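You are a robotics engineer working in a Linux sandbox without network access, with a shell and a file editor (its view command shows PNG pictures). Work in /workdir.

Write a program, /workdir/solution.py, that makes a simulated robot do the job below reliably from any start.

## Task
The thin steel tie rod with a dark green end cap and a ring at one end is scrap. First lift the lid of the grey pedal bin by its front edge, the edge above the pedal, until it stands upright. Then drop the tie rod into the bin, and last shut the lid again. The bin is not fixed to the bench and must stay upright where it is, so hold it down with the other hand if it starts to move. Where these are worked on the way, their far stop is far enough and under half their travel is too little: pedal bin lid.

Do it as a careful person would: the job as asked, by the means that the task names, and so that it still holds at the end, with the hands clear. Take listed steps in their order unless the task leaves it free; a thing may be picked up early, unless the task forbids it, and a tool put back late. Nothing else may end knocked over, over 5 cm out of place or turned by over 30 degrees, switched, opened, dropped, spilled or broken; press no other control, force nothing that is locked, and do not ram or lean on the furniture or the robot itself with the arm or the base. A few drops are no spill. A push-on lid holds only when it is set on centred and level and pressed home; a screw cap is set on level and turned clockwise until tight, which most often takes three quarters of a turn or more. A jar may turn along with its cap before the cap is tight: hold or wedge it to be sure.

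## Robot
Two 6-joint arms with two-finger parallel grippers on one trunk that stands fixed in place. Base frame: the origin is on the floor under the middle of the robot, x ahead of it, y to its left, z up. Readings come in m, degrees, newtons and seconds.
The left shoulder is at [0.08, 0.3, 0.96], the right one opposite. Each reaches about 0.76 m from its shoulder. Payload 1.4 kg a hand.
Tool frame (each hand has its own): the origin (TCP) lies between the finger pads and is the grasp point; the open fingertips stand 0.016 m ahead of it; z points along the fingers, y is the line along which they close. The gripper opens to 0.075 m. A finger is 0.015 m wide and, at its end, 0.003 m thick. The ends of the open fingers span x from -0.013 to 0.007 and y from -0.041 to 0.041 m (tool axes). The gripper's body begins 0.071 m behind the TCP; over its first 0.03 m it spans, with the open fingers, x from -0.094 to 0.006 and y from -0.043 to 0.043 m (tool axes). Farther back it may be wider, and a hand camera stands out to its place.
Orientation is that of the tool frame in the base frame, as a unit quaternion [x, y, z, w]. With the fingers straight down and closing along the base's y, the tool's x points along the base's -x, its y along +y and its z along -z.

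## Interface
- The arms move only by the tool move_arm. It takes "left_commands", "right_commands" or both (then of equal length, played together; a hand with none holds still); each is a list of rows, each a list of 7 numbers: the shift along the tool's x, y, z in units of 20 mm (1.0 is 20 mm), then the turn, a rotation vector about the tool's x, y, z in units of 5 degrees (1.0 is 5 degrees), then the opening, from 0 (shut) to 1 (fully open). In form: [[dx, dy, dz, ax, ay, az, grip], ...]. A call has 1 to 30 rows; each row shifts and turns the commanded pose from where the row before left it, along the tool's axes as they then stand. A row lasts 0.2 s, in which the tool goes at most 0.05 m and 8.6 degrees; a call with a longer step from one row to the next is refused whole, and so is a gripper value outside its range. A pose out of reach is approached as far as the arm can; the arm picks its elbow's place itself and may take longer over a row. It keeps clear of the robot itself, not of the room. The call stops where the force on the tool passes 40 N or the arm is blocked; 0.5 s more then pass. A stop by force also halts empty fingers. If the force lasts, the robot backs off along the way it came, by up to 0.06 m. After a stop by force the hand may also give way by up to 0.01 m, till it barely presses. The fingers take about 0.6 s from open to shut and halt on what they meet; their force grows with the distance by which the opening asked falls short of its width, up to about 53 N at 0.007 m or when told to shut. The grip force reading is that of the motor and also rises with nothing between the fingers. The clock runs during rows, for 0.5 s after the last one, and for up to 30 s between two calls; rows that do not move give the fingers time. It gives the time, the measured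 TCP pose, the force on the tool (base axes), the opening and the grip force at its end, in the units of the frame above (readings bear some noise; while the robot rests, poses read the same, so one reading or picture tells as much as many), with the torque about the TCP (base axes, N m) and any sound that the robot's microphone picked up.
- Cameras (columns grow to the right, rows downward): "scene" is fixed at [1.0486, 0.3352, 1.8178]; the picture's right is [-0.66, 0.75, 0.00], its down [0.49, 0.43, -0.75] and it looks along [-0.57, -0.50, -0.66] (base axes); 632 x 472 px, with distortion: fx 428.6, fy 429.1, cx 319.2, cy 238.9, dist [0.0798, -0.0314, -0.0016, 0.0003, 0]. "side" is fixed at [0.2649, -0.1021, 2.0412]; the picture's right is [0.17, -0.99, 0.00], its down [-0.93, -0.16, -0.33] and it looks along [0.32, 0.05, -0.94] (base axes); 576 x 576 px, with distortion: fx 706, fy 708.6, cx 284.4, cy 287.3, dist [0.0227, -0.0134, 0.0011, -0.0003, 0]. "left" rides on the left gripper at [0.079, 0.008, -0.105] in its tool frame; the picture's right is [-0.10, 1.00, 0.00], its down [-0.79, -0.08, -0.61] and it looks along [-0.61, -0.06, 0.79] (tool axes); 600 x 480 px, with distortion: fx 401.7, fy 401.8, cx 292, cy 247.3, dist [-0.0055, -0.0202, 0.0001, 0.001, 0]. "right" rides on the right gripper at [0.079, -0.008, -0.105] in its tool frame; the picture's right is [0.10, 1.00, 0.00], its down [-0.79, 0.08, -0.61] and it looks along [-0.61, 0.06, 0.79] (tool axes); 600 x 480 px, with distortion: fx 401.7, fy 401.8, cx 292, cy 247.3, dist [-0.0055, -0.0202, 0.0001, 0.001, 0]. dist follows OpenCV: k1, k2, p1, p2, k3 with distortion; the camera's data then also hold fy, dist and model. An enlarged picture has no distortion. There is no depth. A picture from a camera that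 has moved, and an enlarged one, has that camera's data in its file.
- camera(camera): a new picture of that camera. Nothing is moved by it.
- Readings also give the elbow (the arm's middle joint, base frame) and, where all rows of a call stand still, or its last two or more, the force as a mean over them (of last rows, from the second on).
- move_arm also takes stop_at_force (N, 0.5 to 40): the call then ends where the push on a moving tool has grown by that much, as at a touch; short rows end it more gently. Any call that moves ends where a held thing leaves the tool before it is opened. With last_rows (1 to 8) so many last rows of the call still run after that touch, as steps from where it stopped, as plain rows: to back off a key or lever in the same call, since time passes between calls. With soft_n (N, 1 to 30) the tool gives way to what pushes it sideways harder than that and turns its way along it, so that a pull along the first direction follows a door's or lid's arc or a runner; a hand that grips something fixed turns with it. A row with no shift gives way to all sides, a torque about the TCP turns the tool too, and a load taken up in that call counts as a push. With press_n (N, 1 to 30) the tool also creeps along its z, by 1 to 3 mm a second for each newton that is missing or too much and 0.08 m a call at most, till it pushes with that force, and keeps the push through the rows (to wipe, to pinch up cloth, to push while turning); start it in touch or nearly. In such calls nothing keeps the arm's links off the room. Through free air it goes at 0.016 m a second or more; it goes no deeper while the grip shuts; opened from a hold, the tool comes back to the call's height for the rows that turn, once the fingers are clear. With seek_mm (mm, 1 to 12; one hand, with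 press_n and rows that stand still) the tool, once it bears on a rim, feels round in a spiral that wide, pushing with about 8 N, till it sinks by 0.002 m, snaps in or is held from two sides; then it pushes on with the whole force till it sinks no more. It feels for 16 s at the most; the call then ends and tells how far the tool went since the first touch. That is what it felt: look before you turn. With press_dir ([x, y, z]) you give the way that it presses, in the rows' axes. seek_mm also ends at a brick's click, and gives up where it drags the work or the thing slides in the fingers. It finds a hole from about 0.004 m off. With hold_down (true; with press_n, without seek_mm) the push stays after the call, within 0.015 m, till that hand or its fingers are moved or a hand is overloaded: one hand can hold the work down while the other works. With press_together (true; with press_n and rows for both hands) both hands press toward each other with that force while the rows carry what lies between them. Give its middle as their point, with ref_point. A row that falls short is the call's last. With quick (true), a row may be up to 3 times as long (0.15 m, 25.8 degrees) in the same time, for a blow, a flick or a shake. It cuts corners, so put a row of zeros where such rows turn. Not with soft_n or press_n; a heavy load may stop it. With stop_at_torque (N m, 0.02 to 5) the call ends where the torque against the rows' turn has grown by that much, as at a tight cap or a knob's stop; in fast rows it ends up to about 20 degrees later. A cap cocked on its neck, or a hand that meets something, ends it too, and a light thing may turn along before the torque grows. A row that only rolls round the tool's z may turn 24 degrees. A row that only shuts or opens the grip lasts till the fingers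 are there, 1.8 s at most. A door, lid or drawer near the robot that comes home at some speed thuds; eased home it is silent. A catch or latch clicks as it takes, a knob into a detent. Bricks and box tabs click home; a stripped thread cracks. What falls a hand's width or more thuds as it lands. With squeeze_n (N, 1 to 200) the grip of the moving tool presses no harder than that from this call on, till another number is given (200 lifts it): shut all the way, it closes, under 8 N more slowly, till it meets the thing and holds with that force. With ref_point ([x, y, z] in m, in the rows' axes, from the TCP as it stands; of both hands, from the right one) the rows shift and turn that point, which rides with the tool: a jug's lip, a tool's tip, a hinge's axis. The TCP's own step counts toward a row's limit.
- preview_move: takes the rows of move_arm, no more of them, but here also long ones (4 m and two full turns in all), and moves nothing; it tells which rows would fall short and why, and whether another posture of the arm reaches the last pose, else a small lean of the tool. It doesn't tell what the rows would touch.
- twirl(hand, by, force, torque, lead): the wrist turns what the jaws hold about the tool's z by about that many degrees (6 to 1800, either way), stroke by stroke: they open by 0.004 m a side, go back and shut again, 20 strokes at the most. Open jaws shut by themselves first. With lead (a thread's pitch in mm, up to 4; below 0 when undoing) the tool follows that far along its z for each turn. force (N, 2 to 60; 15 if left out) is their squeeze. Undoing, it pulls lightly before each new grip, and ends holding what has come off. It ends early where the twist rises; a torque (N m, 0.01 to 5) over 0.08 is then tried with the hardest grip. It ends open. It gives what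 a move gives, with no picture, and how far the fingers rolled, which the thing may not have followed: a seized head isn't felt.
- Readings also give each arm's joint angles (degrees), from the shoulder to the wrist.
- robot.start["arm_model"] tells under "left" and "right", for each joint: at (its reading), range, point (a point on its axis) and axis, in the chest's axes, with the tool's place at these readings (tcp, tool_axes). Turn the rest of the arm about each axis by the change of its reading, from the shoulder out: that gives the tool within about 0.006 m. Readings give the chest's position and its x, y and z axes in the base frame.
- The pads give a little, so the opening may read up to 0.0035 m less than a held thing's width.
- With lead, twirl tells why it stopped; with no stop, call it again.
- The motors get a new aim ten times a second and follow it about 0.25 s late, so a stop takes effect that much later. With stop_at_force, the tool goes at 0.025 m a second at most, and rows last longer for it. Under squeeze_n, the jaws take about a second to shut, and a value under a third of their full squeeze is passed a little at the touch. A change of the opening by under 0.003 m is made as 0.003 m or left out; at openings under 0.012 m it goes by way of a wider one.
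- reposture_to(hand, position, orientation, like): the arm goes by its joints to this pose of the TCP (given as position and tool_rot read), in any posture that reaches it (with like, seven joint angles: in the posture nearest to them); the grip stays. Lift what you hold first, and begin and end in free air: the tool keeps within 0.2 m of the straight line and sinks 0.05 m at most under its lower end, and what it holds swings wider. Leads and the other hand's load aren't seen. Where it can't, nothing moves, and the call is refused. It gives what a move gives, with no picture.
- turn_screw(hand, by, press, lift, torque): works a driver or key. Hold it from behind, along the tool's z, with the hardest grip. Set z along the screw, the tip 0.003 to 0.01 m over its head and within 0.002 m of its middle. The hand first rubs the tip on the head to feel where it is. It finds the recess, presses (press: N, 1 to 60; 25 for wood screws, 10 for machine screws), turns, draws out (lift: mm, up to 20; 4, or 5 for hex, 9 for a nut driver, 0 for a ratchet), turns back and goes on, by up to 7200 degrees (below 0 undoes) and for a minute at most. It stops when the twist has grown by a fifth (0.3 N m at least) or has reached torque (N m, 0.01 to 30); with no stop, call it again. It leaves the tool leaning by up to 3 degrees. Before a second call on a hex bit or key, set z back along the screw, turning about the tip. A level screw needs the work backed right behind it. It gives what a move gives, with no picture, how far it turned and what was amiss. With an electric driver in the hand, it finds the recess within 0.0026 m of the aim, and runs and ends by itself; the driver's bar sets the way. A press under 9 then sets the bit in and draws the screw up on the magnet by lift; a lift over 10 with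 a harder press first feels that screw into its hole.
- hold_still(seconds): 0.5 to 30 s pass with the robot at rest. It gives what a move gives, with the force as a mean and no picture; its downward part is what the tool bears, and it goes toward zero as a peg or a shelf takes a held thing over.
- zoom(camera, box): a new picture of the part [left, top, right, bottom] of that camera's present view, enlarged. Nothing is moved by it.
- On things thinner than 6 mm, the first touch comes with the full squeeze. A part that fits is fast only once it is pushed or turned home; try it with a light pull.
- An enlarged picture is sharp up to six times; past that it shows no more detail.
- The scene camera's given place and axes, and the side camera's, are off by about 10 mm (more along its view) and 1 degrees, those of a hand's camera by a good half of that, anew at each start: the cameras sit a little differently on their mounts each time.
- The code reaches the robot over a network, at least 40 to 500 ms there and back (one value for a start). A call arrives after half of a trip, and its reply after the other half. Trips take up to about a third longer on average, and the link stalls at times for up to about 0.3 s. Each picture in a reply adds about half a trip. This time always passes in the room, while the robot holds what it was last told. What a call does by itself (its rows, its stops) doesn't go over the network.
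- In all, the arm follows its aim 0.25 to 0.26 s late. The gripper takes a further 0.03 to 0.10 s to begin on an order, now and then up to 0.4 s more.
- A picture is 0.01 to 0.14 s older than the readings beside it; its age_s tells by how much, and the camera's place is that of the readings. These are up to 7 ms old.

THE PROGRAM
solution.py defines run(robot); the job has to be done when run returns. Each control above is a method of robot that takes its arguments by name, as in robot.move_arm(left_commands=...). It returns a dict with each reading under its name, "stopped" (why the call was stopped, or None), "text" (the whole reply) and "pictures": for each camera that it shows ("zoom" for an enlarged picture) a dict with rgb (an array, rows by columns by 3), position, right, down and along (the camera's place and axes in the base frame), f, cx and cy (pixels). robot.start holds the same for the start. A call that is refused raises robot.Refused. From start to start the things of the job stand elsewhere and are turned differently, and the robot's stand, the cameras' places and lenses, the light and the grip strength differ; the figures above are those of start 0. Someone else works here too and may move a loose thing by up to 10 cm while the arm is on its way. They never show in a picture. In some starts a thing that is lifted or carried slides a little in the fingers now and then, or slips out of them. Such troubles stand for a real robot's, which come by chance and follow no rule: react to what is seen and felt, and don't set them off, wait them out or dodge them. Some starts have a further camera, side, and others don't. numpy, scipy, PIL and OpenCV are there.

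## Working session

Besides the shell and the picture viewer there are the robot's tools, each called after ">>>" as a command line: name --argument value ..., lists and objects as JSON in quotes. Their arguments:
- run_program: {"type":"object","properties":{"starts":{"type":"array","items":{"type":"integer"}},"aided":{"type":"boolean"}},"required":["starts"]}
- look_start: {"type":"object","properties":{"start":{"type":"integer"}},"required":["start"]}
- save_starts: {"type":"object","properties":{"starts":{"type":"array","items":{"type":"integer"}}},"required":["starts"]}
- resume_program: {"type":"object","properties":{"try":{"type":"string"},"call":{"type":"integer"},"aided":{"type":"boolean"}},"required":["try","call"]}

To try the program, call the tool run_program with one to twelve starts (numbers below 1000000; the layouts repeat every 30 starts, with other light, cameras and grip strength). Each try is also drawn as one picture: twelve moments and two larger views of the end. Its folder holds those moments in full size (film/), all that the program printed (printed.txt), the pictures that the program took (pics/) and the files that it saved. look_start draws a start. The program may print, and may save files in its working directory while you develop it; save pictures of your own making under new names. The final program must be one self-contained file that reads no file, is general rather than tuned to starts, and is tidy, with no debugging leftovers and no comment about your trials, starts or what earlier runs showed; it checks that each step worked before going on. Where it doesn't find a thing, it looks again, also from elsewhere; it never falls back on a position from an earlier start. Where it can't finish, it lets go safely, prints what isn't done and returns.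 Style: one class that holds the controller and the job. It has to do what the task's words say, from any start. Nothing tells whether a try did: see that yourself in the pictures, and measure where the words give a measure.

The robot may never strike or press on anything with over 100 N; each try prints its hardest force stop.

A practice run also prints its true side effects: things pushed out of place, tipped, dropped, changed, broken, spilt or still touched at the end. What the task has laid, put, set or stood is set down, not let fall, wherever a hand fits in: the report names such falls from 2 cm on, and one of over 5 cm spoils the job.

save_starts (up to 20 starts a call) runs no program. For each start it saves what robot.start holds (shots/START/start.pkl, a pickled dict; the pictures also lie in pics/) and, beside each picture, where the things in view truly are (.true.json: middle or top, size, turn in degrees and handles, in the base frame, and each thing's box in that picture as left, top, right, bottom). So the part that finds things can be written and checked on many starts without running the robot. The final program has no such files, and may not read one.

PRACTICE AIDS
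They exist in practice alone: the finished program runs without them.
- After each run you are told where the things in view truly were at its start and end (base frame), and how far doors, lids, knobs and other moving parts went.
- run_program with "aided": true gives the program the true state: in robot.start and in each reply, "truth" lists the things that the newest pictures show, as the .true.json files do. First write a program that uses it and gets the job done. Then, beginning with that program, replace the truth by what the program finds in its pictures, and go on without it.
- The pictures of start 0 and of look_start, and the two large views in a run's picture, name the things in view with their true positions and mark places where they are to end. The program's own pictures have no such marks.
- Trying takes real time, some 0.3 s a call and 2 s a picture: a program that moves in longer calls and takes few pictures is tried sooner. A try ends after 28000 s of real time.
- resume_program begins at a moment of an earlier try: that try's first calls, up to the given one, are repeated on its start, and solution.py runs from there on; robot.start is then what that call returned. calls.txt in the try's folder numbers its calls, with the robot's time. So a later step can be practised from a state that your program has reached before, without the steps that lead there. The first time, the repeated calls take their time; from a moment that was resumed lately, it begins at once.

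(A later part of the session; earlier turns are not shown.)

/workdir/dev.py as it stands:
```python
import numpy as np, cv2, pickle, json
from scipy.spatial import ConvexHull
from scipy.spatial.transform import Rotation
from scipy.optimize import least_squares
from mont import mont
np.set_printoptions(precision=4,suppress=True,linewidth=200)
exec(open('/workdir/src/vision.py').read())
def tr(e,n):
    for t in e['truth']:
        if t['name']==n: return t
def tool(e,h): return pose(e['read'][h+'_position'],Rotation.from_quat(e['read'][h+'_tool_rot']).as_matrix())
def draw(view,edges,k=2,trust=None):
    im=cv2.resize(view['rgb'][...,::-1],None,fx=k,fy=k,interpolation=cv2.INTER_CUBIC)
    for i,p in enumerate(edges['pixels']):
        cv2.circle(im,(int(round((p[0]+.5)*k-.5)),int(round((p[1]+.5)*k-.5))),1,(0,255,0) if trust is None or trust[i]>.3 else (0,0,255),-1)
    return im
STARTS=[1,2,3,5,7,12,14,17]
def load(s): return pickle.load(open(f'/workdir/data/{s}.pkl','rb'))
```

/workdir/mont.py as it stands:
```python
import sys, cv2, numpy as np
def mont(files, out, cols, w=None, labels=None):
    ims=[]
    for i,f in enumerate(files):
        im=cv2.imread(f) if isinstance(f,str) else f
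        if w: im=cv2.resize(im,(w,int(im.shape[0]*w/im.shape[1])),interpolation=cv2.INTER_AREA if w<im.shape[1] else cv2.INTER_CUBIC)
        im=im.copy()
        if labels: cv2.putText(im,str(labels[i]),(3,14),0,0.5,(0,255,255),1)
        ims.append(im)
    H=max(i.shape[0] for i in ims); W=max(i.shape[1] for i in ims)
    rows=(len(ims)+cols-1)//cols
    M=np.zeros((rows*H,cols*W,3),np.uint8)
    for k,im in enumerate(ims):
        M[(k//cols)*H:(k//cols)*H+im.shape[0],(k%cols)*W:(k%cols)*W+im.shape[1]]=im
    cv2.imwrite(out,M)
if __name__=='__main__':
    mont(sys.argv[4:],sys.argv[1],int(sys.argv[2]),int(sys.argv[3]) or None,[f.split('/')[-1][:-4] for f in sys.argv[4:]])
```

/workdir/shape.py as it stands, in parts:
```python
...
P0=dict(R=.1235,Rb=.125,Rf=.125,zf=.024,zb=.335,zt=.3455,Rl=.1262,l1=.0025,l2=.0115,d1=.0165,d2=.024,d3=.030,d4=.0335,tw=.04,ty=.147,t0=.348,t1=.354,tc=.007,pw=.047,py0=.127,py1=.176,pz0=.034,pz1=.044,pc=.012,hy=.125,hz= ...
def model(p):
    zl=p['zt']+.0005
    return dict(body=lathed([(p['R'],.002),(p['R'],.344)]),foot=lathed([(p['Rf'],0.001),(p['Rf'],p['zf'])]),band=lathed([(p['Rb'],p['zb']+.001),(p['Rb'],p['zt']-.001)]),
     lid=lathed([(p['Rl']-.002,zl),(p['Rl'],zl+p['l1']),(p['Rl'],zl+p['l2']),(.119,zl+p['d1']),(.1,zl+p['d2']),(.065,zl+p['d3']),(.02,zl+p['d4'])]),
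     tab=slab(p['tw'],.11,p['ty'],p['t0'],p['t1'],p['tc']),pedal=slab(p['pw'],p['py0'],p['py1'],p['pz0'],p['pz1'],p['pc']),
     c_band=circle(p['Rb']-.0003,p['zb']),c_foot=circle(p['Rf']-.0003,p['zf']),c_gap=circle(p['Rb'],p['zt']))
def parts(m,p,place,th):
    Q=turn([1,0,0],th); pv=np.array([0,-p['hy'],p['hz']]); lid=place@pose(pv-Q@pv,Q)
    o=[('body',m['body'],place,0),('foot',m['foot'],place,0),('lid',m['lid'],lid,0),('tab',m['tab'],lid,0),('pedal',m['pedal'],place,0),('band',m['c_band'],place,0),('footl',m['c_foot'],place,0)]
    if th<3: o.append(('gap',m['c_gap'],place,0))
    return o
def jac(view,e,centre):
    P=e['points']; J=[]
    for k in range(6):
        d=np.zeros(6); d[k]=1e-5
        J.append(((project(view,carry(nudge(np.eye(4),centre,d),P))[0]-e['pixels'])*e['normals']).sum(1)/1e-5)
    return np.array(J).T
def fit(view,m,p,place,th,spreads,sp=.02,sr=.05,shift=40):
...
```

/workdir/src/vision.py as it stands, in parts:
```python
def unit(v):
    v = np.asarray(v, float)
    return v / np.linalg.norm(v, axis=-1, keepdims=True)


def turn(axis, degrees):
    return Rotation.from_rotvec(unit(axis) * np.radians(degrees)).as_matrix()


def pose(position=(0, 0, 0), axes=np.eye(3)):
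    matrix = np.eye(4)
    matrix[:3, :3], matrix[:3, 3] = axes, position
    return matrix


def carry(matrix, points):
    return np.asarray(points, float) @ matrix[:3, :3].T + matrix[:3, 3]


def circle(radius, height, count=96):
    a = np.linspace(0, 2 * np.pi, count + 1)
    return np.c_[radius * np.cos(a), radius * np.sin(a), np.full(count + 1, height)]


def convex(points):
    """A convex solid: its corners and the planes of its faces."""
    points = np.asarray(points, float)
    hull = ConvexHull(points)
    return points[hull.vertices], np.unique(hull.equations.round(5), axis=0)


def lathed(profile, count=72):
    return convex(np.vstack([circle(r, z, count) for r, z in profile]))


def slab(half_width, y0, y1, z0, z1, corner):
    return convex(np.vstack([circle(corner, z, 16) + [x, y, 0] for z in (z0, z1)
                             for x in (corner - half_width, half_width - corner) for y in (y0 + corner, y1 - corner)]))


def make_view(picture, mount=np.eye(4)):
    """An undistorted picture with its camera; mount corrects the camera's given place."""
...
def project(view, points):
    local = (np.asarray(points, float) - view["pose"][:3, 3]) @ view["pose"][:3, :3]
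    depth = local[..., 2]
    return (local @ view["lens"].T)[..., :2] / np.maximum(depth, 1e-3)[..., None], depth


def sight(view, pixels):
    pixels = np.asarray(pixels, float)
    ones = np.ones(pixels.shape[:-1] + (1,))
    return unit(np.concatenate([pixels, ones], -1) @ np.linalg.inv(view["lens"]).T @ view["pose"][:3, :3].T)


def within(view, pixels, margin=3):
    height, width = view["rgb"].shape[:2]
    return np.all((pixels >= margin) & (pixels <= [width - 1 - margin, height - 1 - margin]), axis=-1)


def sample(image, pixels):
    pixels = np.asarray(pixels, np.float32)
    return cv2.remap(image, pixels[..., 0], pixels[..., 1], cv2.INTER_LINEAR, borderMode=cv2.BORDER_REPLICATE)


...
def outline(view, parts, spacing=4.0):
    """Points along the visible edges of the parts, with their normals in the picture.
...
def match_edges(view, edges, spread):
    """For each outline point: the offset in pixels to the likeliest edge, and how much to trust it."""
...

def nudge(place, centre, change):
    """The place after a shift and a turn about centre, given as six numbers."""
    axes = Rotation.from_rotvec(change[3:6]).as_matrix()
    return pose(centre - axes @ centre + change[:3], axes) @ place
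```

View /workdir/pics/a.png

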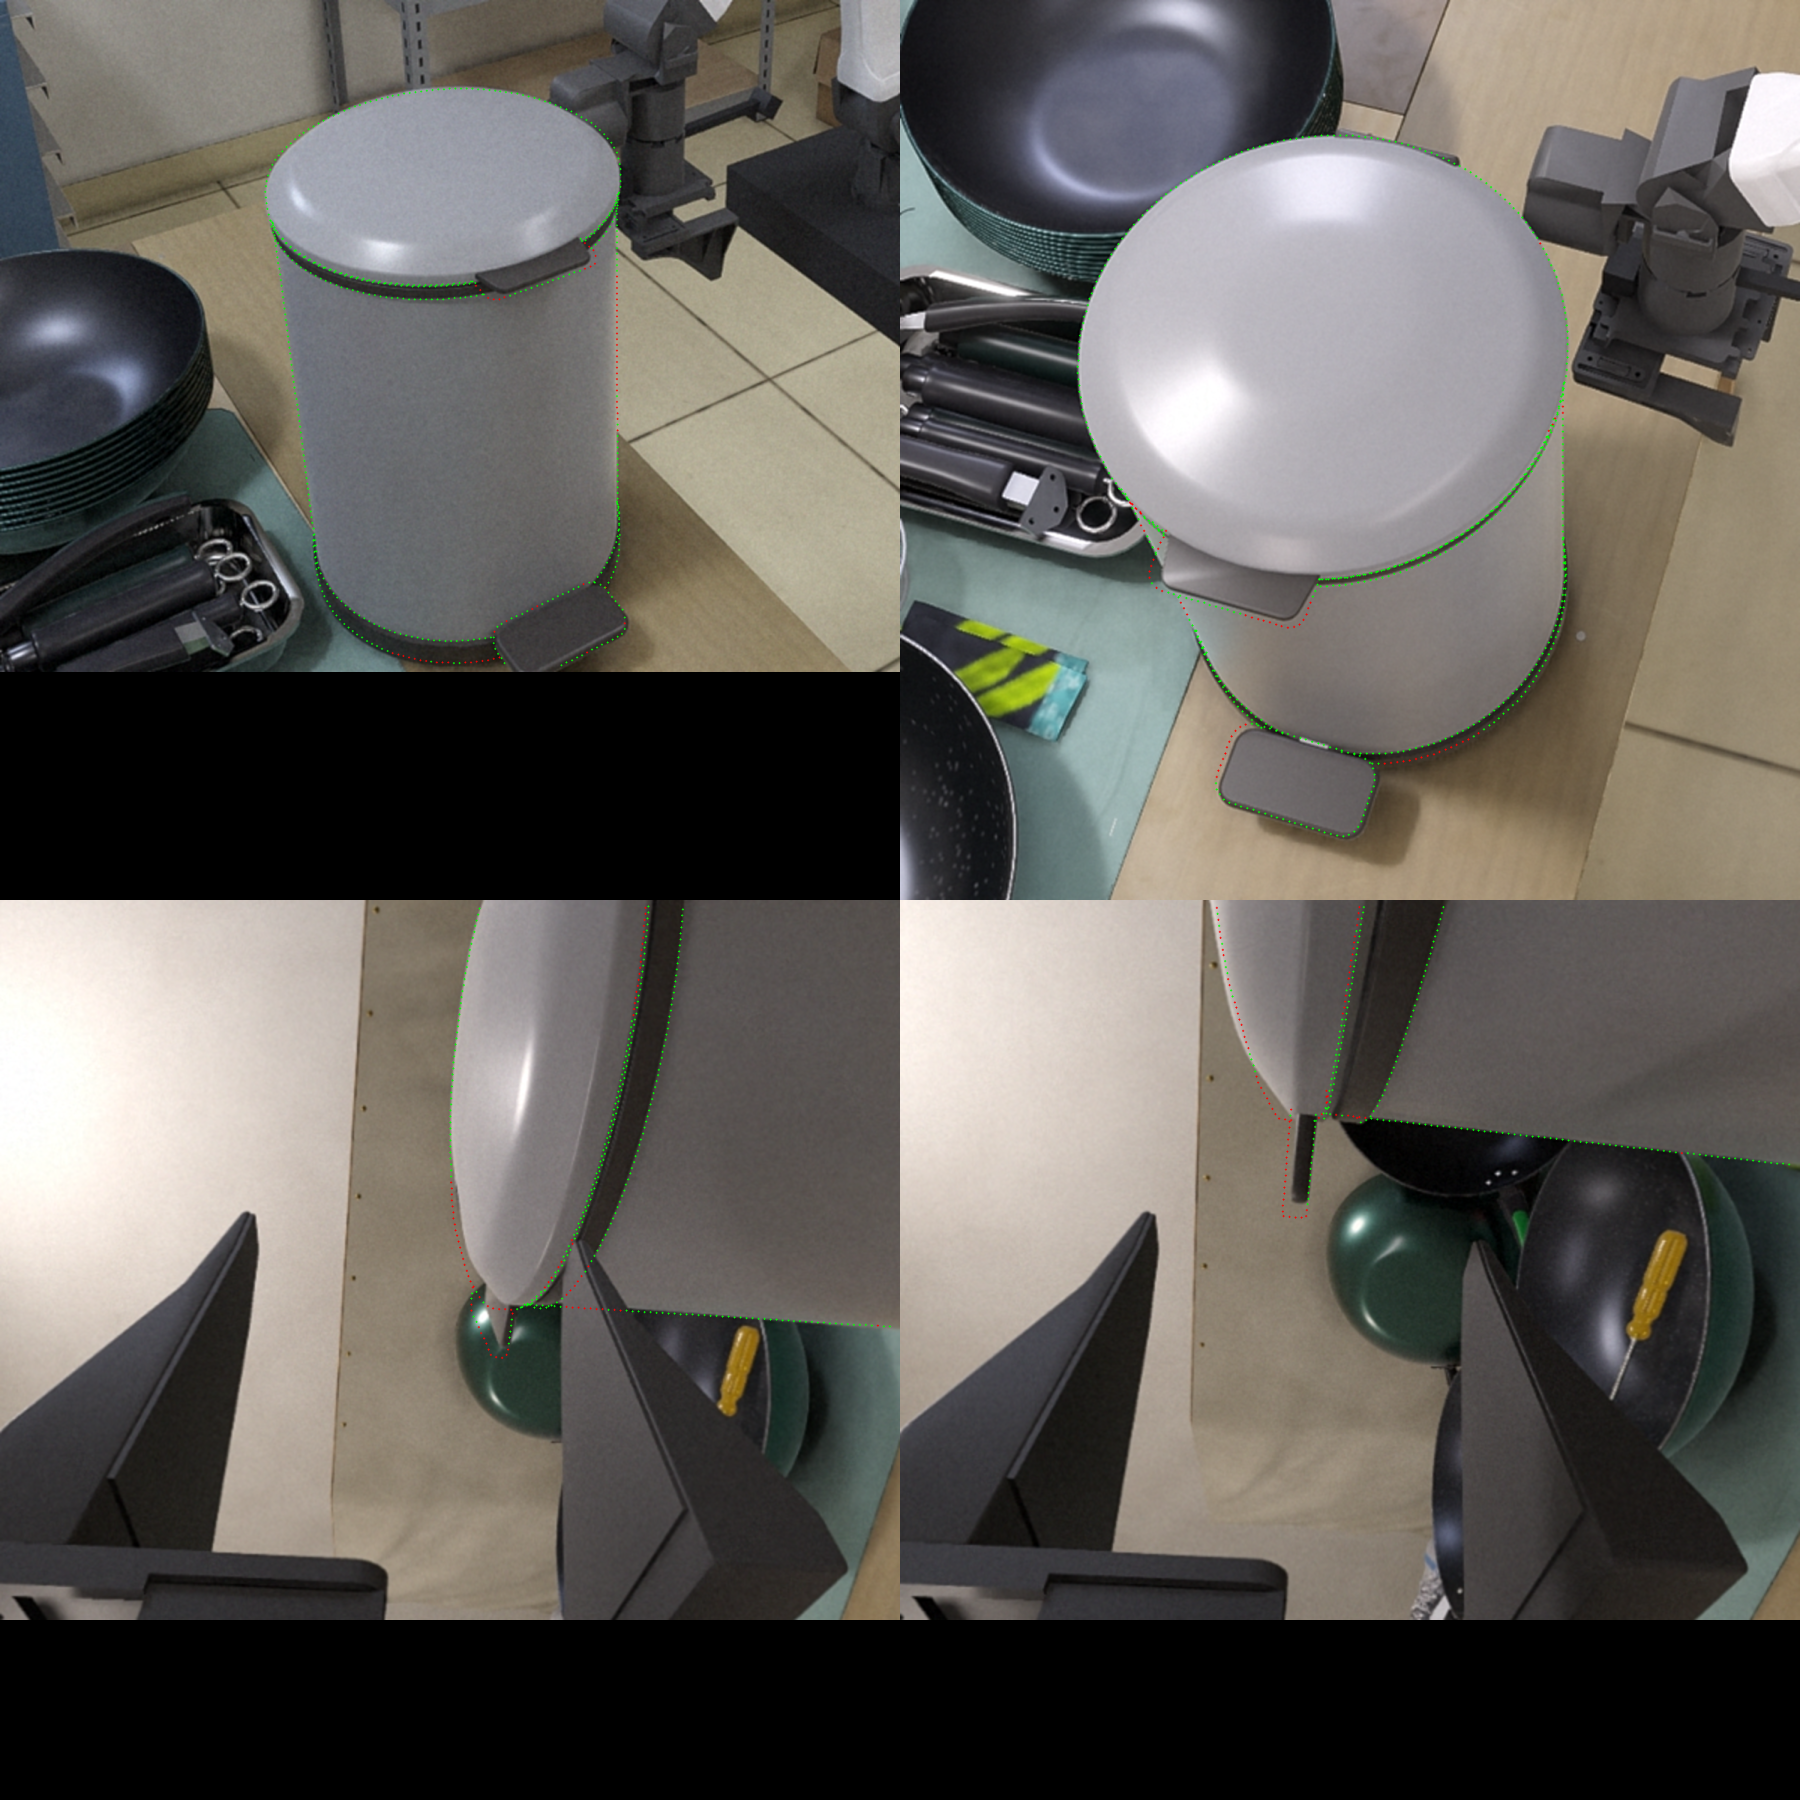

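```bash
cd /workdir; cat > shape2.py <<'E'
from shape import *
from scipy.spatial import cKDTree
p=dict(P0); p.update(tw=.037,ty=.145,t0=.3485,t1=.353,l2=.009,d1=.014,d2=.022,pw=.045)
free=[k for k in p if k not in('zt','hy','hz')]
items=[]
for s in STARTS:
    D=load(s)
    for k in('shut_scene','shut_side','calib_right','far','mid','near','up_scene','up_side','rod_scene','rod_side'):
        e=D[k]; c=(tr(e,'pedal bin') or tr(D['shut_scene'],'pedal bin'))['centre']; th=(tr(e,'pedal bin lid') or {'now':0})['now']
        items.append(dict(s=s,k=k,v=make_view(e['pic']),pl0=pose([c[0],c[1],.75]),pl=None,th=th))
for it in range(6):
    m=model(p); ms=[]
    for k in free:
        q=dict(p); q[k]+=.0005; ms.append(model(q))
    H=np.eye(len(free))/.004**2; g=-np.array([p[k]-P0[k] for k in free])/.004**2*0; n=0
    for I in items:
        v=I['v']
        if I['pl'] is None or it==3: pl,e,off,w=fit(v,m,p,I['pl0'],I['th'],[10,8,6,4,3,2,2])
        else: pl,e,off,w=fit(v,m,p,I['pl'],I['th'],[3,2,2],shift=0)
        I['pl']=pl; I['w']=w.mean()
        if w.mean()<.5: continue
        n+=1
        centre=carry(pl,[0,.1,.35]); Jp=jac(v,e,centre); Js=np.zeros((len(off),len(free)))
        for j,(k,mm) in enumerate(zip(free,ms)):
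            ch=[a for a,b in zip(parts(mm,p,pl,I['th']),parts(m,p,pl,I['th'])) if (lambda x,y:x.shape!=y.shape or not np.allclose(x,y))(*[(z[1][0] if isinstance(z[1],tuple) else z[1]) for z in(a,b)])]
            for a in ch:
                sel=e['names']==a[0]
                if not sel.any(): continue
                if isinstance(a[1],tuple):
                    px,dp=project(v,carry(a[2],a[1][0])); px=px[dp>.01]; b=[x for x in parts(m,p,pl,I['th']) if x[0]==a[0]][0]; px0,dp=project(v,carry(b[2],b[1][0])); px0=px0[dp>.01]
                    N=e['normals'][sel]; Js[sel,j]=((N@px.T).max(1)-(N@px0.T).max(1))/.0005
                else:
                    b=[x for x in parts(m,p,pl,I['th']) if x[0]==a[0]][0]; i=cKDTree(carry(pl,b[1])).query(e['points'][sel])[1]
                    Js[sel,j]=((project(v,e['points'][sel]+(a[1]-b[1])[i]@pl[:3,:3].T)[0]-e['pixels'][sel])*e['normals'][sel]).sum(1)/.0005
        ww=w/(1+(off/1.5)**2)*.3
        dev=np.r_[centre-carry(I['pl0'],[0,.1,.35]),Rotation.from_matrix(pl[:3,:3]).as_rotvec()]
        L=np.diag([.012**-2]*3+[(.02 if 'scene' in I['k'] or 'side' in I['k'] else .06)**-2]*3)
        A=np.linalg.inv(Jp.T@(Jp*ww[:,None])+L); B=Js.T@(Jp*ww[:,None])
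        H+=Js.T@(Js*ww[:,None])-B@A@B.T; g+=Js.T@(ww*off)-B@A@(Jp.T@(ww*off)-L@dev)
    d=np.linalg.solve(H,g)
    for k,x in zip(free,d): p[k]+=x
    print(it,n,len(items),np.mean([I['w'] for I in items]))
print({k:round(float(v),4) for k,v in p.items()})
pickle.dump(p,open('shape.pkl','wb'))
for k in('shut_scene','shut_side','far','mid','near'):
    print(k)
    for I in items:
        if I['k']==k: print('  ',I['s'],np.round(1000*(carry(I['pl'],[0,.137,.351])-carry(I['pl0'],[0,.137,.351]))),np.round(np.degrees(Rotation.from_matrix(I['pl'][:3,:3]).as_rotvec()),1),round(I['w'],2),end=';')
    print()
E
time python3 shape2.py
```

```text
0 76 80 0.7243228100474387
1 79 80 0.7393452905958491
2 79 80 0.7463719400109919
3 77 80 0.7340612960264902
4 78 80 0.7414867597381403
5 79 80 0.7458094099280123
{'R': 0.1228, 'Rb': 0.1238, 'Rf': 0.1232, 'zf': 0.0237, 'zb': 0.3359, 'zt': 0.3455, 'Rl': 0.1261, 'l1': 0.0047, 'l2': 0.008, 'd1': 0.0159, 'd2': 0.0222, 'd3': 0.0325, 'd4': 0.0355, 'tw': 0.0366, 'ty': 0.1456, 't0': 0.35, 't1': 0.3543, 'tc': 0.0109, 'pw': 0.0459, 'py0': 0.1259, 'py1': 0.1754, 'pz0': 0.0398, 'pz1': 0.0441, 'pc': 0.0115, 'hy': 0.125, 'hz': 0.349}
shut_scene
   1 [  9. -17.   9.] [-0.9 -1.1  0.6] 0.7;   2 [  4. -21. -14.] [-0.9 -0.5  0.5] 0.68;   3 [11.  3.  9.] [-0.2 -0.  -0.9] 0.87;   5 [-18.   7. -25.] [ 0.1  1.  -0.3] 0.69;   7 [-31.  -6.  -1.] [0.5 1.6 0.5] 0.81;   12 [-2.  4. -6.] [-0.2  0.4 -0.2] 0.77;   14 [-2.  3. 17.] [ 0.8  0.7 -0.2] 0.85;   17 [-16.   3. -19.] [0.7 0.7 0.1] 0.82;
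shut_side
   1 [-1. -3. -9.] [-0.4 -0.6  0.6] 0.81;   2 [  0.   2. -10.] [-0.3  0.6  0.4] 0.83;   3 [ 8.  3. -1.] [ 0.  -0.2 -0.1] 0.81;   5 [ 4. -8. 10.] [-0.4  0.5  0.1] 0.82;   7 [ 8.  2. -2.] [-0.6 -0.8  0.5] 0.81;   12 [ 8. -1.  3.] [-0.1 -0.5 -0. ] 0.78;   14 [ 1. -7. -8.] [-0.3 -0.   0.2] 0.79;   17 [-5.  1.  2.] [-0.6 -0.7  1.6] 0.77;
far
   1 [-5.  2. 10.] [ 2.8 -3.   1.4] 0.81;   2 [-2. 20.  1.] [-1.1 -0.3  0.3] 0.56;   3 [ 9. 13. 16.] [ 4.2 -3.3  0.7] 0.8;   5 [ 12.   8. -16.] [-1.7  0.5 -1.4] 0.83;   7 [ 4.  8. 19.] [ 3.7 -3.   4. ] 0.83;   12 [ 0.  8. 17.] [ 0.3 -2.5 -1.8] 0.8;   14 [ 2.  4. 19.] [ 3.4 -3.4 -1. ] 0.78;   17 [ 5.  1. 17.] [ 2.4 -3.4 -1.3] 0.81;
mid
   1 [-3.  0.  1.] [ 1.3 -2.9  3.2] 0.81;   2 [24. 24.  5.] [ 0.7 -0.3 -0.1] 0.5;   3 [25.  6.  8.] [ 3.9 -3.7 -1.8] 0.79;   5 [ 17.   7. -14.] [-2.3  0.  -0.2] 0.78;   7 [12.  4. -6.] [-0. -1.  4.] 0.82;   12 [ 4.  8. 15.] [-0.4 -3.4 -0.3] 0.74;   14 [-3.  0. 10.] [ 2.6 -4.   4.5] 0.8;   17 [ 8. -2.  8.] [ 2.6 -2.4  1.1] 0.78;
near
   1 [ 1. -3. -0.] [ 2.3 -1.1  0.2] 0.77;   2 [15. 27. 13.] [-3.8 -0.1  0.6] 0.31;   3 [12. -1.  3.] [ 4.4 -2.1  3.2] 0.75;   5 [ 14.   5. -15.] [-1.4  2.1  1.4] 0.77;   7 [15. -1. -2.] [1.7 0.1 2.3] 0.78;   12 [-18.   3.  14.] [ 0.3 -0.6 -0.3] 0.6;   14 [ 1. -4.  8.] [ 3.6 -2.   1.5] 0.75;   17 [ 0. -4.  8.] [ 2.7 -2.1  2.2] 0.76;
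real	0m22.131s
user	0m42.103s
sys	0m0.491s
```

```bash
cd /workdir; cat >> src/vision.py <<'E'


def find_fingertip(view, guess):
    """The pixel of the tip of a dark finger that rises from below near the guess, or None."""
    u, v = np.rint(guess).astype(int)
    left, top = max(u - 50, 0), max(v - 50, 0)
    grey = view["tone"][top:v + 70, left:u + 50].mean(axis=2)
    ground, finger = np.median(grey[:15]), np.percentile(grey[-25:], 8)
    if ground - finger < 0.35:
        return None
    level = np.log((np.exp(ground) + np.exp(finger)) / 2)
    count, labels = cv2.connectedComponents((grey < level).astype(np.uint8))
    feet = np.bincount(labels[-1], minlength=count)
    feet[0] = 0
    shape = labels == feet.argmax()
    widths = shape.sum(axis=1)
    row = int(np.argmax(widths >= 4))
    if not (feet.any() and 2 < row < len(widths) - 31 and widths[row + 5] < 20 and 15 < widths[row + 30] < 45):
        return None
    return np.array([left + np.nonzero(shape[row:row + 3])[1].mean(), top + row - 0.5])
E
cat > t5.py <<'E'
from dev import *
def nominal(h): return np.array([[.004,-.039,.016],[.004,.039,.016]])
def one(pic,T,h):
    v=make_view(pic); g=project(v,carry(T,nominal(h)))[0]; t=[find_fingertip(v,x) for x in g]
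    if any(x is None for x in t): return None,v,t
    d=sight(v,np.array(t))@T[:3,:3]; c=carry(np.linalg.inv(T),v['pose'][:3,3])
    r=least_squares(lambda k:d[1]*k[1]-d[0]*k[0]-[0,.078,0],[.15,.15]); 
    k=r.x; return np.r_[c+(d[0]*k[0]+d[1]*k[1])/2,r.fun],v,t
def two(pic,T,h):
    v=make_view(pic); g=project(v,carry(T,nominal(h)))[0]; t=[find_fingertip(v,x) for x in g]
    if any(x is None for x in t): return None
    d=sight(v,np.array(t))@T[:3,:3]; c=carry(np.linalg.inv(T),v['pose'][:3,3]); N=nominal(h)
    r=least_squares(lambda s:(unit(N+s-c)-d).ravel(),[0,0,0.]); return np.r_[r.x*1000,np.linalg.norm(r.fun)*400]
for h in('left','right'):
    o=[]
    for s in range(20):
        st=pickle.load(open(f'shots/{s}/start.pkl','rb')); T=pose(st[h+'_position'],Rotation.from_quat(st[h+'_tool_rot']).as_matrix())
        r=two(st['pictures'][h],T,h)
        if r is not None: o.append(r)
    o=np.array(o); print(h,len(o),o.mean(0),o.std(0)); print(np.round(o,1).tolist())
ims=[]
for s in STARTS:
    D=load(s); print(s,[None if r is None else np.round(r,1).tolist() for r in (two(D[k]['pic'],tool(D[k],h),h) for k,h in(('calib_right','right'),('up','right'),('rodfar','left')))])
    r,v,t=one(D['calib_right']['pic'],tool(D['calib_right'],'right'),'right')
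    for x in t:
        if x is None: continue
        u,w=np.rint(x).astype(int); im=cv2.resize(v['rgb'][w-10:w+30,u-20:u+20,::-1],None,fx=4,fy=4,interpolation=cv2.INTER_CUBIC); cv2.circle(im,(int((x[0]-u+20.5)*4),int((x[1]-w+10.5)*4)),2,(0,0,255),-1); ims.append(im)
mont(ims,'pics/a.png',8)
E
python3 t5.py
```

```text
left 20 [ 1.5874 -0.0902 -3.5801  0.6842] [4.7284 3.4465 6.384  0.3456]
[[-0.0, -6.4, -3.7, 1.0], [2.0, -0.3, -8.8, 1.1], [10.0, 1.7, -14.6, 0.9], [7.0, -1.5, -12.6, 0.3], [3.9, 0.5, 0.1, 0.3], [0.9, 1.0, 1.4, 0.4], [5.5, 4.2, 5.3, 0.7], [-2.8, 3.0, -4.3, 0.7], [10.3, 2.5, -8.7, 0.3], [3.2, 3.3, -2.4, 0.2], [-3.9, -3.4, 2.4, 0.0], [-4.7, -5.6, -13.6, 0.9], [-0.4, 6.0, -10.5, 0.9], [-5.7, -0.4, -0.5, 0.3], [-4.0, -4.8, 3.6, 1.1], [-3.8, 4.3, 4.2, 0.8], [6.0, -2.6, -3.0, 0.7], [3.1, 0.5, -3.4, 1.0], [-0.2, -4.4, -9.2, 1.1], [5.4, 0.5, 6.5, 0.9]]
right 9 [1.2305 1.5904 0.0552 0.5734] [4.2313 2.8406 4.5983 0.1991]
[[-6.4, -1.1, 8.0, 0.9], [2.5, 4.0, -1.4, 0.1], [-2.3, 2.3, -1.4, 0.6], [2.7, 1.2, -2.9, 0.4], [-1.0, 1.2, -4.8, 0.6], [-0.7, -3.2, 5.8, 0.6], [4.8, 0.9, 4.8, 0.6], [2.0, 7.5, -5.4, 0.7], [9.3, 1.4, -2.3, 0.7]]
1 [None, [3.5, 5.2, -5.4, 5.7], None]
2 [[-0.3, 1.8, -8.2, 0.3], [-0.0, 2.1, -8.1, 0.3], None]
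3 [[-1.8, 2.1, -1.1, 0.7], None, None]
5 [[-2.3, 6.8, -7.9, 0.2], [-2.1, 6.4, -7.2, 0.7], None]
7 [[0.3, 1.1, -4.0, 0.6], [-0.1, 1.1, -3.6, 1.1], None]
12 [[-3.4, -4.8, -3.7, 0.5], None, None]
14 [[4.1, -2.9, -4.4, 0.9], [3.4, -3.2, -4.2, 1.2], None]
17 [[3.8, -1.5, 0.3, 0.0], [5.1, 0.0, -4.9, 6.4], None]
```

View /workdir/pics/a.png

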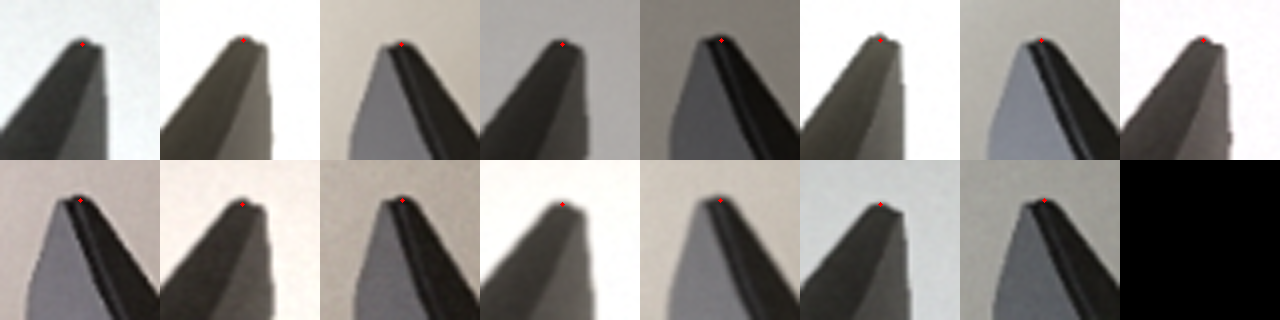

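```bash
cd /workdir; cat > t6.py <<'E'
from dev import *
N=np.array([[.004,-.0398,.016],[.004,.0398,.016]])
out={0:[],1:[]};inn={0:[],1:[]}
for s in (2,3,5,7,12,14,17):
    e=load(s)['calib_right']; T=tool(e,'right'); v=make_view(e['pic']); v['pose']=np.linalg.inv(T)@v['pose']
    t=[find_fingertip(v,x) for x in project(v,N)[0]]; d=sight(v,np.array(t)); c=v['pose'][:3,3]
    v['pose'][:3,3]-=least_squares(lambda s:(unit(N+s-c)-d).ravel(),[0,0,0.]).x; c=v['pose'][:3,3]
    g=np.exp(v['tone'].mean(2))
    for k in(0,1):
        sg=-1 if k==0 else 1; u=t[k][0]; lo=hi=u; O=[];I=[]
        for r in range(int(t[k][1])+4,int(t[k][1])+150):
            gr=np.gradient(np.log(g[r])); 
            a=int(round(lo)); j=a-4+np.argmin(gr[max(a-4,0):a+2]) if a>5 else 0; lo=j
            b=int(round(hi)); w=gr[b-1:b+5]; j=b-1+np.argmax(w*np.linspace(1,1.5,len(w))) if b<594 else 599; hi=j
            po,pi=(lo,hi) if k==0 else (hi,lo)
            dd=sight(v,[po,r]); O.append(c+dd*(.005-c[0])/dd[0]); dd=sight(v,[pi,r]); I.append(c+dd*(sg*.0375-c[1])/dd[1])
        out[k].append(O); inn[k].append(I)
for k in(0,1):
    print('outer',k); print(np.round(np.median(out[k],0)[::16]*1000,1).tolist()); print('inner',k); print(np.round(np.median(inn[k],0)[::12]*1000,1).tolist())
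E
python3 t6.py
```

```text
outer 0
[[5.0, -40.3, 12.3], [5.0, -42.4, 2.5], [5.0, -43.9, -6.2], [5.0, -45.7, -14.1], [5.0, -48.8, -21.3], [5.0, -51.5, -27.8], [5.0, -53.9, -33.7], [5.0, -56.2, -39.2], [5.0, -58.2, -44.1], [5.0, -59.9, -48.6]]
inner 0
[[5.6, -37.5, 11.8], [-0.8, -37.5, 14.2], [-5.3, -37.5, 13.2], [-8.5, -37.5, 10.3], [-11.1, -37.5, 6.6], [-14.1, -37.5, 3.7], [-17.2, -37.5, 1.0], [-19.1, -37.5, -2.7], [-21.5, -37.5, -6.3], [-23.4, -37.5, -9.9], [-25.4, -37.5, -13.4], [-27.3, -37.5, -16.9], [-29.1, -37.5, -20.0]]
outer 1
[[5.0, 40.1, 12.2], [5.0, 42.0, 3.2], [5.0, 43.4, -4.9], [5.0, 45.0, -12.3], [5.0, 47.4, -19.0], [5.0, 50.0, -25.1], [5.0, 52.4, -30.8], [5.0, 54.5, -36.0], [5.0, 56.4, -40.9], [5.0, 58.2, -45.4]]
inner 1
[[5.3, 37.5, 11.4], [5.2, 37.5, 4.3], [5.5, 37.5, -2.3], [5.9, 37.5, -9.2], [6.4, 37.5, -15.5], [6.9, 37.5, -21.3], [7.4, 37.5, -26.6], [7.8, 37.5, -31.3], [8.3, 37.5, -36.0], [8.7, 37.5, -40.3], [9.0, 37.5, -44.0], [9.0, 37.5, -47.4], [9.4, 37.5, -50.9]]
```

```bash
cd /workdir; python3 - <<'E'
s=open('src/vision.py').read()
s=s[:s.index('\n\ndef nudge')]
s+='''

def edge_field(view, blur):
    """The doubled direction of the edges about each pixel, scaled by their strength."""
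    light = view["tone"].mean(axis=2, keepdims=True)
    channels = np.dstack([light, 1.4 * (view["tone"] - light)])
    across, down = (cv2.Sobel(channels, cv2.CV_32F, dx, 1 - dx, ksize=1) for dx in (1, 0))
    doubled = ((across + 1j * down) ** 2).sum(axis=2)
    doubled /= np.abs(doubled) + 0.08 ** 2
    return cv2.GaussianBlur(np.dstack([doubled.real, doubled.imag]).astype(np.float32), (0, 0), blur)


def field_score(view, field, points, normals):
    """How well each set of points lies on edges that have the given normals."""
    pixels = project(view, points)[0]
    doubled = np.c_[normals[:, 0] ** 2 - normals[:, 1] ** 2, 2 * normals[:, 0] * normals[:, 1]]
    return ((sample(field, pixels) * doubled).sum(axis=-1) * within(view, pixels)) @ np.ones(len(normals))


def nudge(place, centre, change):
    """The place after a shift and a turn about centre, given as six numbers."""
    axes = Rotation.from_rotvec(change[3:6]).as_matrix()
    return pose(centre - axes @ centre + change[:3], axes) @ place


def weights_of(edges):
    """Small parts count as much as their few points would not."""
    names, which, counts = np.unique(edges["names"], return_inverse=True, return_counts=True)
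    return (counts.mean() / np.maximum(counts, 8))[which] ** 0.5


def fit(view, build, place, centre, sigmas, tries=4):
    """Fit the parts that build(place, joint) gives to the picture's edges.

    The model may shift, turn about centre and move at its joint, each by about its sigma (m and degrees; three,
    three and one). Gives the new place, the joint's change, and the share of each part's outline that was seen."""
    sigmas = np.asarray(sigmas, float) * np.r_[1, 1, 1, np.full(4, np.pi / 180)] + 1e-6

    def edges_at(change, spacing):
        return outline(view, build(nudge(place, centre, change), np.degrees(change[6])), spacing)

    def motions(edges, change):
        """How each point moves with each of the seven numbers."""
        points, moved = edges["points"], nudge(place, centre, change)
        table = np.zeros((7,) + points.shape)
        table[:3] = np.eye(3)[:, None]
        table[3:6] = np.cross(np.eye(3)[:, None], points - centre - change[:3])
        for before, after in zip(build(moved, np.degrees(change[6])), build(moved, np.degrees(change[6] + 1e-4))):
            own = edges["names"] == before[0]
            table[6, own] = (carry(after[2] @ np.linalg.inv(before[2]), points[own]) - points[own]) / 1e-4
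        return table

    def refine(change):
        for spread in (6, 4, 3, 2, 1.5, 1.5):
            edges = edges_at(change, 5)
            if len(edges["points"]) < 12:
                return -1, change, {}
            offsets, trust = match_edges(view, edges, spread)
            shifted = project(view, edges["points"] + 1e-5 * motions(edges, change))[0]
            slopes = ((shifted - edges["pixels"]) * edges["normals"]).sum(axis=2).T / 1e-5
            base = trust * weights_of(edges) * 0.4 / spread ** 2
            weight = base
            for _ in range(4):
                step = np.linalg.solve(slopes.T @ (slopes * weight[:, None]) + np.diag(sigmas ** -2),
                                       slopes.T @ (weight * offsets) - change / sigmas ** 2)
                weight = base / (1 + ((offsets - slopes @ step) / (0.6 * spread)) ** 2) ** 2
            change = change + step
        seen = {name: float(trust[edges["names"] == name].mean()) for name in set(edges["names"])
                if (edges["names"] == name).sum() >= 3}
        seen["all"] = float(np.average(trust, weights=weights_of(edges)))
        return seen["all"] - 0.004 * ((change / sigmas) ** 2).sum(), change, seen

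    first = edges_at(np.zeros(7), 8)
    guesses = [np.zeros(7)]
    if len(first["points"]) >= 12:
        random = np.random.default_rng(0)
        table = motions(first, np.zeros(7))
        changes = random.normal(size=(3000, 7)) * sigmas
        for blur, scatter in ((7, 0.35), (4, 0.15), (2.5, 0)):
            score = field_score(view, edge_field(view, blur), first["points"] + np.tensordot(changes, table, 1),
                                first["normals"]) * blur / len(first["points"])
            changes = changes[np.argsort(0.002 * ((changes / sigmas) ** 2).sum(axis=1) - score)[:60]]
            if scatter:
                changes = np.repeat(changes, 40, axis=0) + random.normal(size=(2400, 7)) * sigmas * scatter
        while len(changes) and len(guesses) <= tries:
            guesses.append(changes[0])
            changes = changes[np.linalg.norm((changes - changes[0]) / sigmas, axis=1) > 1.2]
    _, change, seen = max((refine(guess) for guess in guesses), key=lambda result: result[0])
    return nudge(place, centre, change), np.degrees(change[6]), seen
'''
open('src/vision.py','w').write(s)
E
cat > src/models.py <<'E'
# The bin, in a frame at the middle of its foot, with y toward the pedal and z up.
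BIN_RADIUS, BIN_HEIGHT = 0.126, 0.3455
HINGE = np.array([0, -0.125, 0.349])
TAB = np.array([0, 0.137, 0.3515])
BODY = lathed([(0.1228, 0.002), (0.1228, 0.344)])
FOOT = lathed([(0.1232, 0.001), (0.1232, 0.0237)])
LID = lathed([(0.124, 0.346), (0.1261, 0.349), (0.1261, 0.355), (0.119, 0.362), (0.1, 0.3685), (0.065, 0.378),
              (0.02, 0.3815)])
TAB_PLATE = slab(0.0365, 0.11, 0.1456, 0.3495, 0.3543, 0.009)
PEDAL = slab(0.0459, 0.1259, 0.1754, 0.038, 0.0441, 0.0115)
BAND_FOOT, BAND_TOP, FOOT_TOP = circle(0.1235, 0.3359), circle(0.1238, BIN_HEIGHT), circle(0.1229, 0.0237)

# One open finger in the tool frame: its outline as the hand's camera sees it, and its solid.
FINGER_EDGE = np.array([[5, 59, -47], [5, 55.4, -37.5], [5, 50.7, -26.5], [5, 45.3, -13], [5, 42.2, 3], [4.5, 40.4, 14.5],
                        [4, 39.8, 16], [3.5, 37.5, 14.8], [-1, 37.5, 14.4], [-5.3, 37.5, 13.2], [-8.5, 37.5, 10.3],
                        [-17.2, 37.5, 0.8], [-23.4, 37.5, -9.9], [-29.1, 37.5, -20]]) / 1000
FINGER = convex(np.array([[7, 36, 18], [7, 43, 18], [-9, 36, 18], [7, 36, -72], [7, 68, -72], [-94, 36, -72],
                          [-94, 60, -72]]) / 1000)
FULL_OPENING = 0.075


def lid_place(bin_place, angle):
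    axes = turn([1, 0, 0], angle)
    return bin_place @ pose(HINGE - axes @ HINGE, axes)


def bin_parts(place, angle, round_only=False):
    lid = lid_place(place, angle)
    parts = [("body", BODY, place, 0), ("foot", FOOT, place, 0), ("lid", LID, lid, 0),
             ("band", BAND_FOOT, place, 0), ("rim", BAND_TOP, place, 0), ("skirt", FOOT_TOP, place, 0)]
    return parts if round_only else parts + [("tab", TAB_PLATE, lid, 0), ("pedal", PEDAL, place, 0)]


def finger_places(tool, opening):
    shut = pose([0, (opening - FULL_OPENING) / 2, 0])
    return [tool @ pose(axes=np.diag([1, side, 1])) @ shut for side in (-1, 1)]
E
sed -i "s#^exec(open('/workdir/src/vision.py').read())#exec(open('/workdir/src/vision.py').read()); exec(open('/workdir/src/models.py').read())#" dev.py
cat >> dev.py <<'E'
def calib(pic,T,w):
    v=make_view(pic)
    b=lambda p,j:[(n,FINGER_EDGE,q,0) for n,q in zip('ab',finger_places(p,w))]
    pl,_,seen=fit(v,b,T,v['pose'][:3,3],[.006]*3+[.6]*3+[0])
    M=np.linalg.inv(v['pose'])@T@np.linalg.inv(pl)@v['pose']
    return M,seen,1000*(np.linalg.inv(T)@pl)[:3,3],v,outline(v,b(pl,0))
E
cat > t7.py <<'E'
from dev import *
import time
for s in STARTS:
    D=load(s); t=time.time(); o=[]
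    st=pickle.load(open(f'shots/{s}/start.pkl','rb'))
    for k,h in(('st','right'),('calib_right','right'),('far','right'),('near','right'),('up','right'),('st','left'),('rodfar','left')):
        e=D[k] if k!='st' else dict(pic=st['pictures'][h],read=st)
        M,seen,d,v,ed=calib(e['pic'],tool(e,h),e['read'][h+'_grip_width']); o.append(f"{k[:3]}{np.round(d).astype(int).tolist()} {seen['all']:.2f}")
    print(s,*o,round(time.time()-t,1))
E
python3 t7.py
```

```text
1 st[1, 4, 1] 0.85 cal[1, 4, 2] 0.89 far[1, 3, 1] 0.81 nea[1, 3, 2] 0.84 up[1, 4, 3] 0.84 st[0, 0, -7] 0.92 rod[0, 0, -6] 0.84 1.2
2 st[-1, 2, -5] 0.87 cal[-2, 2, -5] 0.90 far[-1, 2, -5] 0.82 nea[-1, 2, -4] 0.83 up[-2, 2, -5] 0.87 st[9, 1, -12] 0.88 rod[9, 2, -12] 0.84 1.1
3 st[-4, 2, 1] 0.90 cal[-3, 2, 2] 0.88 far[-3, 2, 2] 0.82 nea[-3, 2, 3] 0.83 up[-4, 2, 3] 0.70 st[6, -2, -10] 0.90 rod[6, -1, -9] 0.87 1.0
5 st[-3, 6, -4] 0.88 cal[-4, 7, -5] 0.87 far[-4, 5, -5] 0.81 nea[-4, 6, -5] 0.82 up[-4, 7, -4] 0.83 st[-1, 1, 4] 0.93 rod[0, 1, 4] 0.86 1.1
7 st[-2, 1, -2] 0.89 cal[-2, 1, -1] 0.90 far[-1, 2, 0] 0.84 nea[-1, 1, 0] 0.87 up[-2, 1, 0] 0.88 st[-4, 3, -1] 0.93 rod[-4, 2, -1] 0.89 1.0
12 st[-5, -4, -1] 0.91 cal[-5, -5, 0] 0.90 far[-5, -6, 0] 0.84 nea[-5, -5, 0] 0.83 up[-5, -5, 0] 0.88 st[-2, 6, -8] 0.93 rod[1, 7, -5] 0.89 1.0
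14 st[3, -3, -1] 0.88 cal[2, -3, -1] 0.89 far[2, -5, -1] 0.81 nea[2, -4, 0] 0.85 up[1, -3, -1] 0.85 st[-5, -5, 6] 0.92 rod[-6, -5, 6] 0.88 1.0
17 st[2, 0, 3] 0.87 cal[2, -1, 4] 0.89 far[2, -2, 3] 0.81 nea[2, -2, 4] 0.86 up[2, -1, 4] 0.82 st[2, 0, -1] 0.92 rod[1, 0, 0] 0.84 1.0
```

```bash
cd /workdir; cat >> src/models.py <<'E'


def upright(place):
    """The same place with its lean taken out."""
    return pose(place[:3, 3], turn([0, 0, 1], heading(place)))


def heading(place):
    return np.degrees(np.arctan2(place[1, 0] - place[0, 1], place[0, 0] + place[1, 1]))


def search_bin(view):
    """Where a shut bin stands within the arms' range, in a picture of the whole scene, or None."""
    field = edge_field(view, 2)
    grid = np.arange(-0.07, 0.0701, 0.007)
    shifts = np.stack(np.meshgrid(grid, grid, np.arange(-0.12, 0.121, 0.03)), -1).reshape(-1, 1, 3)
    leads = []
    for x in np.arange(0.35, 0.9, 0.14):
        for y in np.arange(-0.56, 0.6, 0.14):
            edges = outline(view, bin_parts(pose([x, y, USUAL_BENCH]), 0, True), 8)
            if len(edges["points"]) > 30:
                score = field_score(view, field, edges["points"] + shifts, edges["normals"]) / (len(edges["points"]) + 20)
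                leads.append((score.max(), np.array([x, y, USUAL_BENCH]) + shifts[score.argmax(), 0]))
    best, best_score = None, 0.5
    for _, foot in sorted(leads, key=lambda lead: -lead[0])[:6]:
        place, _, seen = fit(view, lambda place, _: bin_parts(place, 0, True), pose(foot), foot + [0, 0, 0.2],
                             [0.015, 0.015, 0.02, 1, 1, 0, 0], tries=1)
        rgb = sample(view["rgb"], project(view, carry(place, circle(0.08, 0.372, 24)))[0][None])[0].astype(float)
        is_grey = np.median(np.ptp(rgb, axis=1) / (rgb.max(axis=1) + 1)) < 0.25 and np.median(rgb) > 60
        if is_grey and seen.get("all", 0) > best_score:
            best, best_score = place, seen["all"]
    return best


def search_heading(view, place):
    """The bin's place, turned about its axis to where its tab and pedal are seen."""
    field = edge_field(view, 2)

    def score(angle):
        edges = outline(view, bin_parts(place @ pose(axes=turn([0, 0, 1], angle)), 0), 4)
        own = np.isin(edges["names"], ["tab", "pedal"])
        if not own.any():
            return 0
        return field_score(view, field, edges["points"][None, own], edges["normals"][own])[0] / (own.sum() + 30)

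    angles = np.arange(-180, 180, 2.5)
    scores = np.array([score(angle) for angle in angles])
    return angles, scores
E
sed -i '1i USUAL_BENCH = 0.75' src/models.py
cat > t8.py <<'E'
from dev import *
import time
for s in range(20):
    st=pickle.load(open(f'shots/{s}/start.pkl','rb')); o=[]
    c=[t for t in json.load(open(f'shots/{s}/pics/000_side.true.json'))['things'] if t['name']=='pedal bin'][0]['centre']
    t=time.time()
    for k in('scene','side'):
        v=make_view(st['pictures'][k]); pl=search_bin(v)
        if pl is None: o.append('NONE'); continue
        a,sc=search_heading(v,pl); b=a[sc.argmax()]; other=sc[np.abs((a-b+180)%360-180)>15].max()
        o.append(f"{np.round(1000*(pl[:3,3]-[c[0],c[1],.75])).astype(int).tolist()} yaw {b} {sc.max():.2f}/{other:.2f}")
    print(s,*o,round(time.time()-t,1))
E
python3 t8.py
```

```text
0 [3, -5, 3] yaw 0.0 0.22/0.06 [7, -2, -6] yaw 0.0 0.34/0.07 5.6
1 [11, -25, 17] yaw -167.5 0.10/0.10 [5, -6, -11] yaw 0.0 0.25/0.09 5.1
2 [15, -17, -21] yaw -90.0 0.09/0.09 [0, -4, -11] yaw 0.0 0.21/0.07 5.4
3 [2, 2, 3] yaw -2.5 0.22/0.09 [9, 4, -1] yaw 0.0 0.24/0.17 6.1
4 [-12, 4, 1] yaw 0.0 0.25/0.10 [10, -17, -20] yaw 0.0 0.26/0.07 5.6
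5 [-21, 15, -31] yaw 0.0 0.09/0.06 [2, -13, 7] yaw 0.0 0.28/0.11 5.8
6 [-6, -5, -1] yaw 0.0 0.13/0.10 [5, 5, -8] yaw 0.0 0.22/0.09 5.7
7 [-37, -2, 0] yaw 0.0 0.20/0.05 [15, -3, -5] yaw 0.0 0.26/0.07 5.1
8 [-10, 15, -1] yaw 0.0 0.21/0.08 [19, 0, -5] yaw 0.0 0.28/0.11 5.6
9 [22, 5, 2] yaw -167.5 0.09/0.08 [-2, -8, -1] yaw 0.0 0.28/0.10 5.5
10 [-13, -1, -2] yaw -167.5 0.08/0.07 [7, -21, -10] yaw 0.0 0.21/0.06 5.3
11 [-13, 11, -20] yaw -2.5 0.19/0.05 [6, -5, -6] yaw 0.0 0.26/0.09 5.6
12 [-2, 8, -2] yaw 0.0 0.17/0.08 [12, -2, 1] yaw 0.0 0.29/0.10 5.4
13 [17, -15, -25] yaw 0.0 0.11/0.05 [1, -6, -3] yaw 0.0 0.29/0.12 5.9
14 [-3, 7, 17] yaw 0.0 0.26/0.07 [2, -9, -10] yaw 0.0 0.32/0.10 6.2
15 [-8, 7, -22] yaw -80.0 0.07/0.06 [12, 4, 7] yaw 2.5 0.24/0.08 6.1
16 [6, -21, -2] yaw 0.0 0.23/0.08 [10, 9, 2] yaw 0.0 0.29/0.14 6.1
17 [-18, 8, -19] yaw 0.0 0.19/0.07 [4, -3, -2] yaw 0.0 0.22/0.05 5.2
18 [-19, 3, 10] yaw 0.0 0.09/0.06 [10, 4, -11] yaw 0.0 0.22/0.06 5.2
19 [-13, 14, 2] yaw 0.0 0.11/0.08 [-6, -13, -1] yaw 0.0 0.22/0.06 5.3
```

```bash
cd /workdir; python3 - <<'E'
from dev import *
ims=[]
for s,k in((1,'shut_scene'),(2,'shut_scene'),(5,'up_scene')):
    e=load(s)[k]; v=make_view(e['pic']); ims.append(cv2.resize(v['rgb'][...,::-1],None,fx=1.0,fy=1.0))
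mont(ims,'pics/a.png',3)
E
```

```text
(no output)
```

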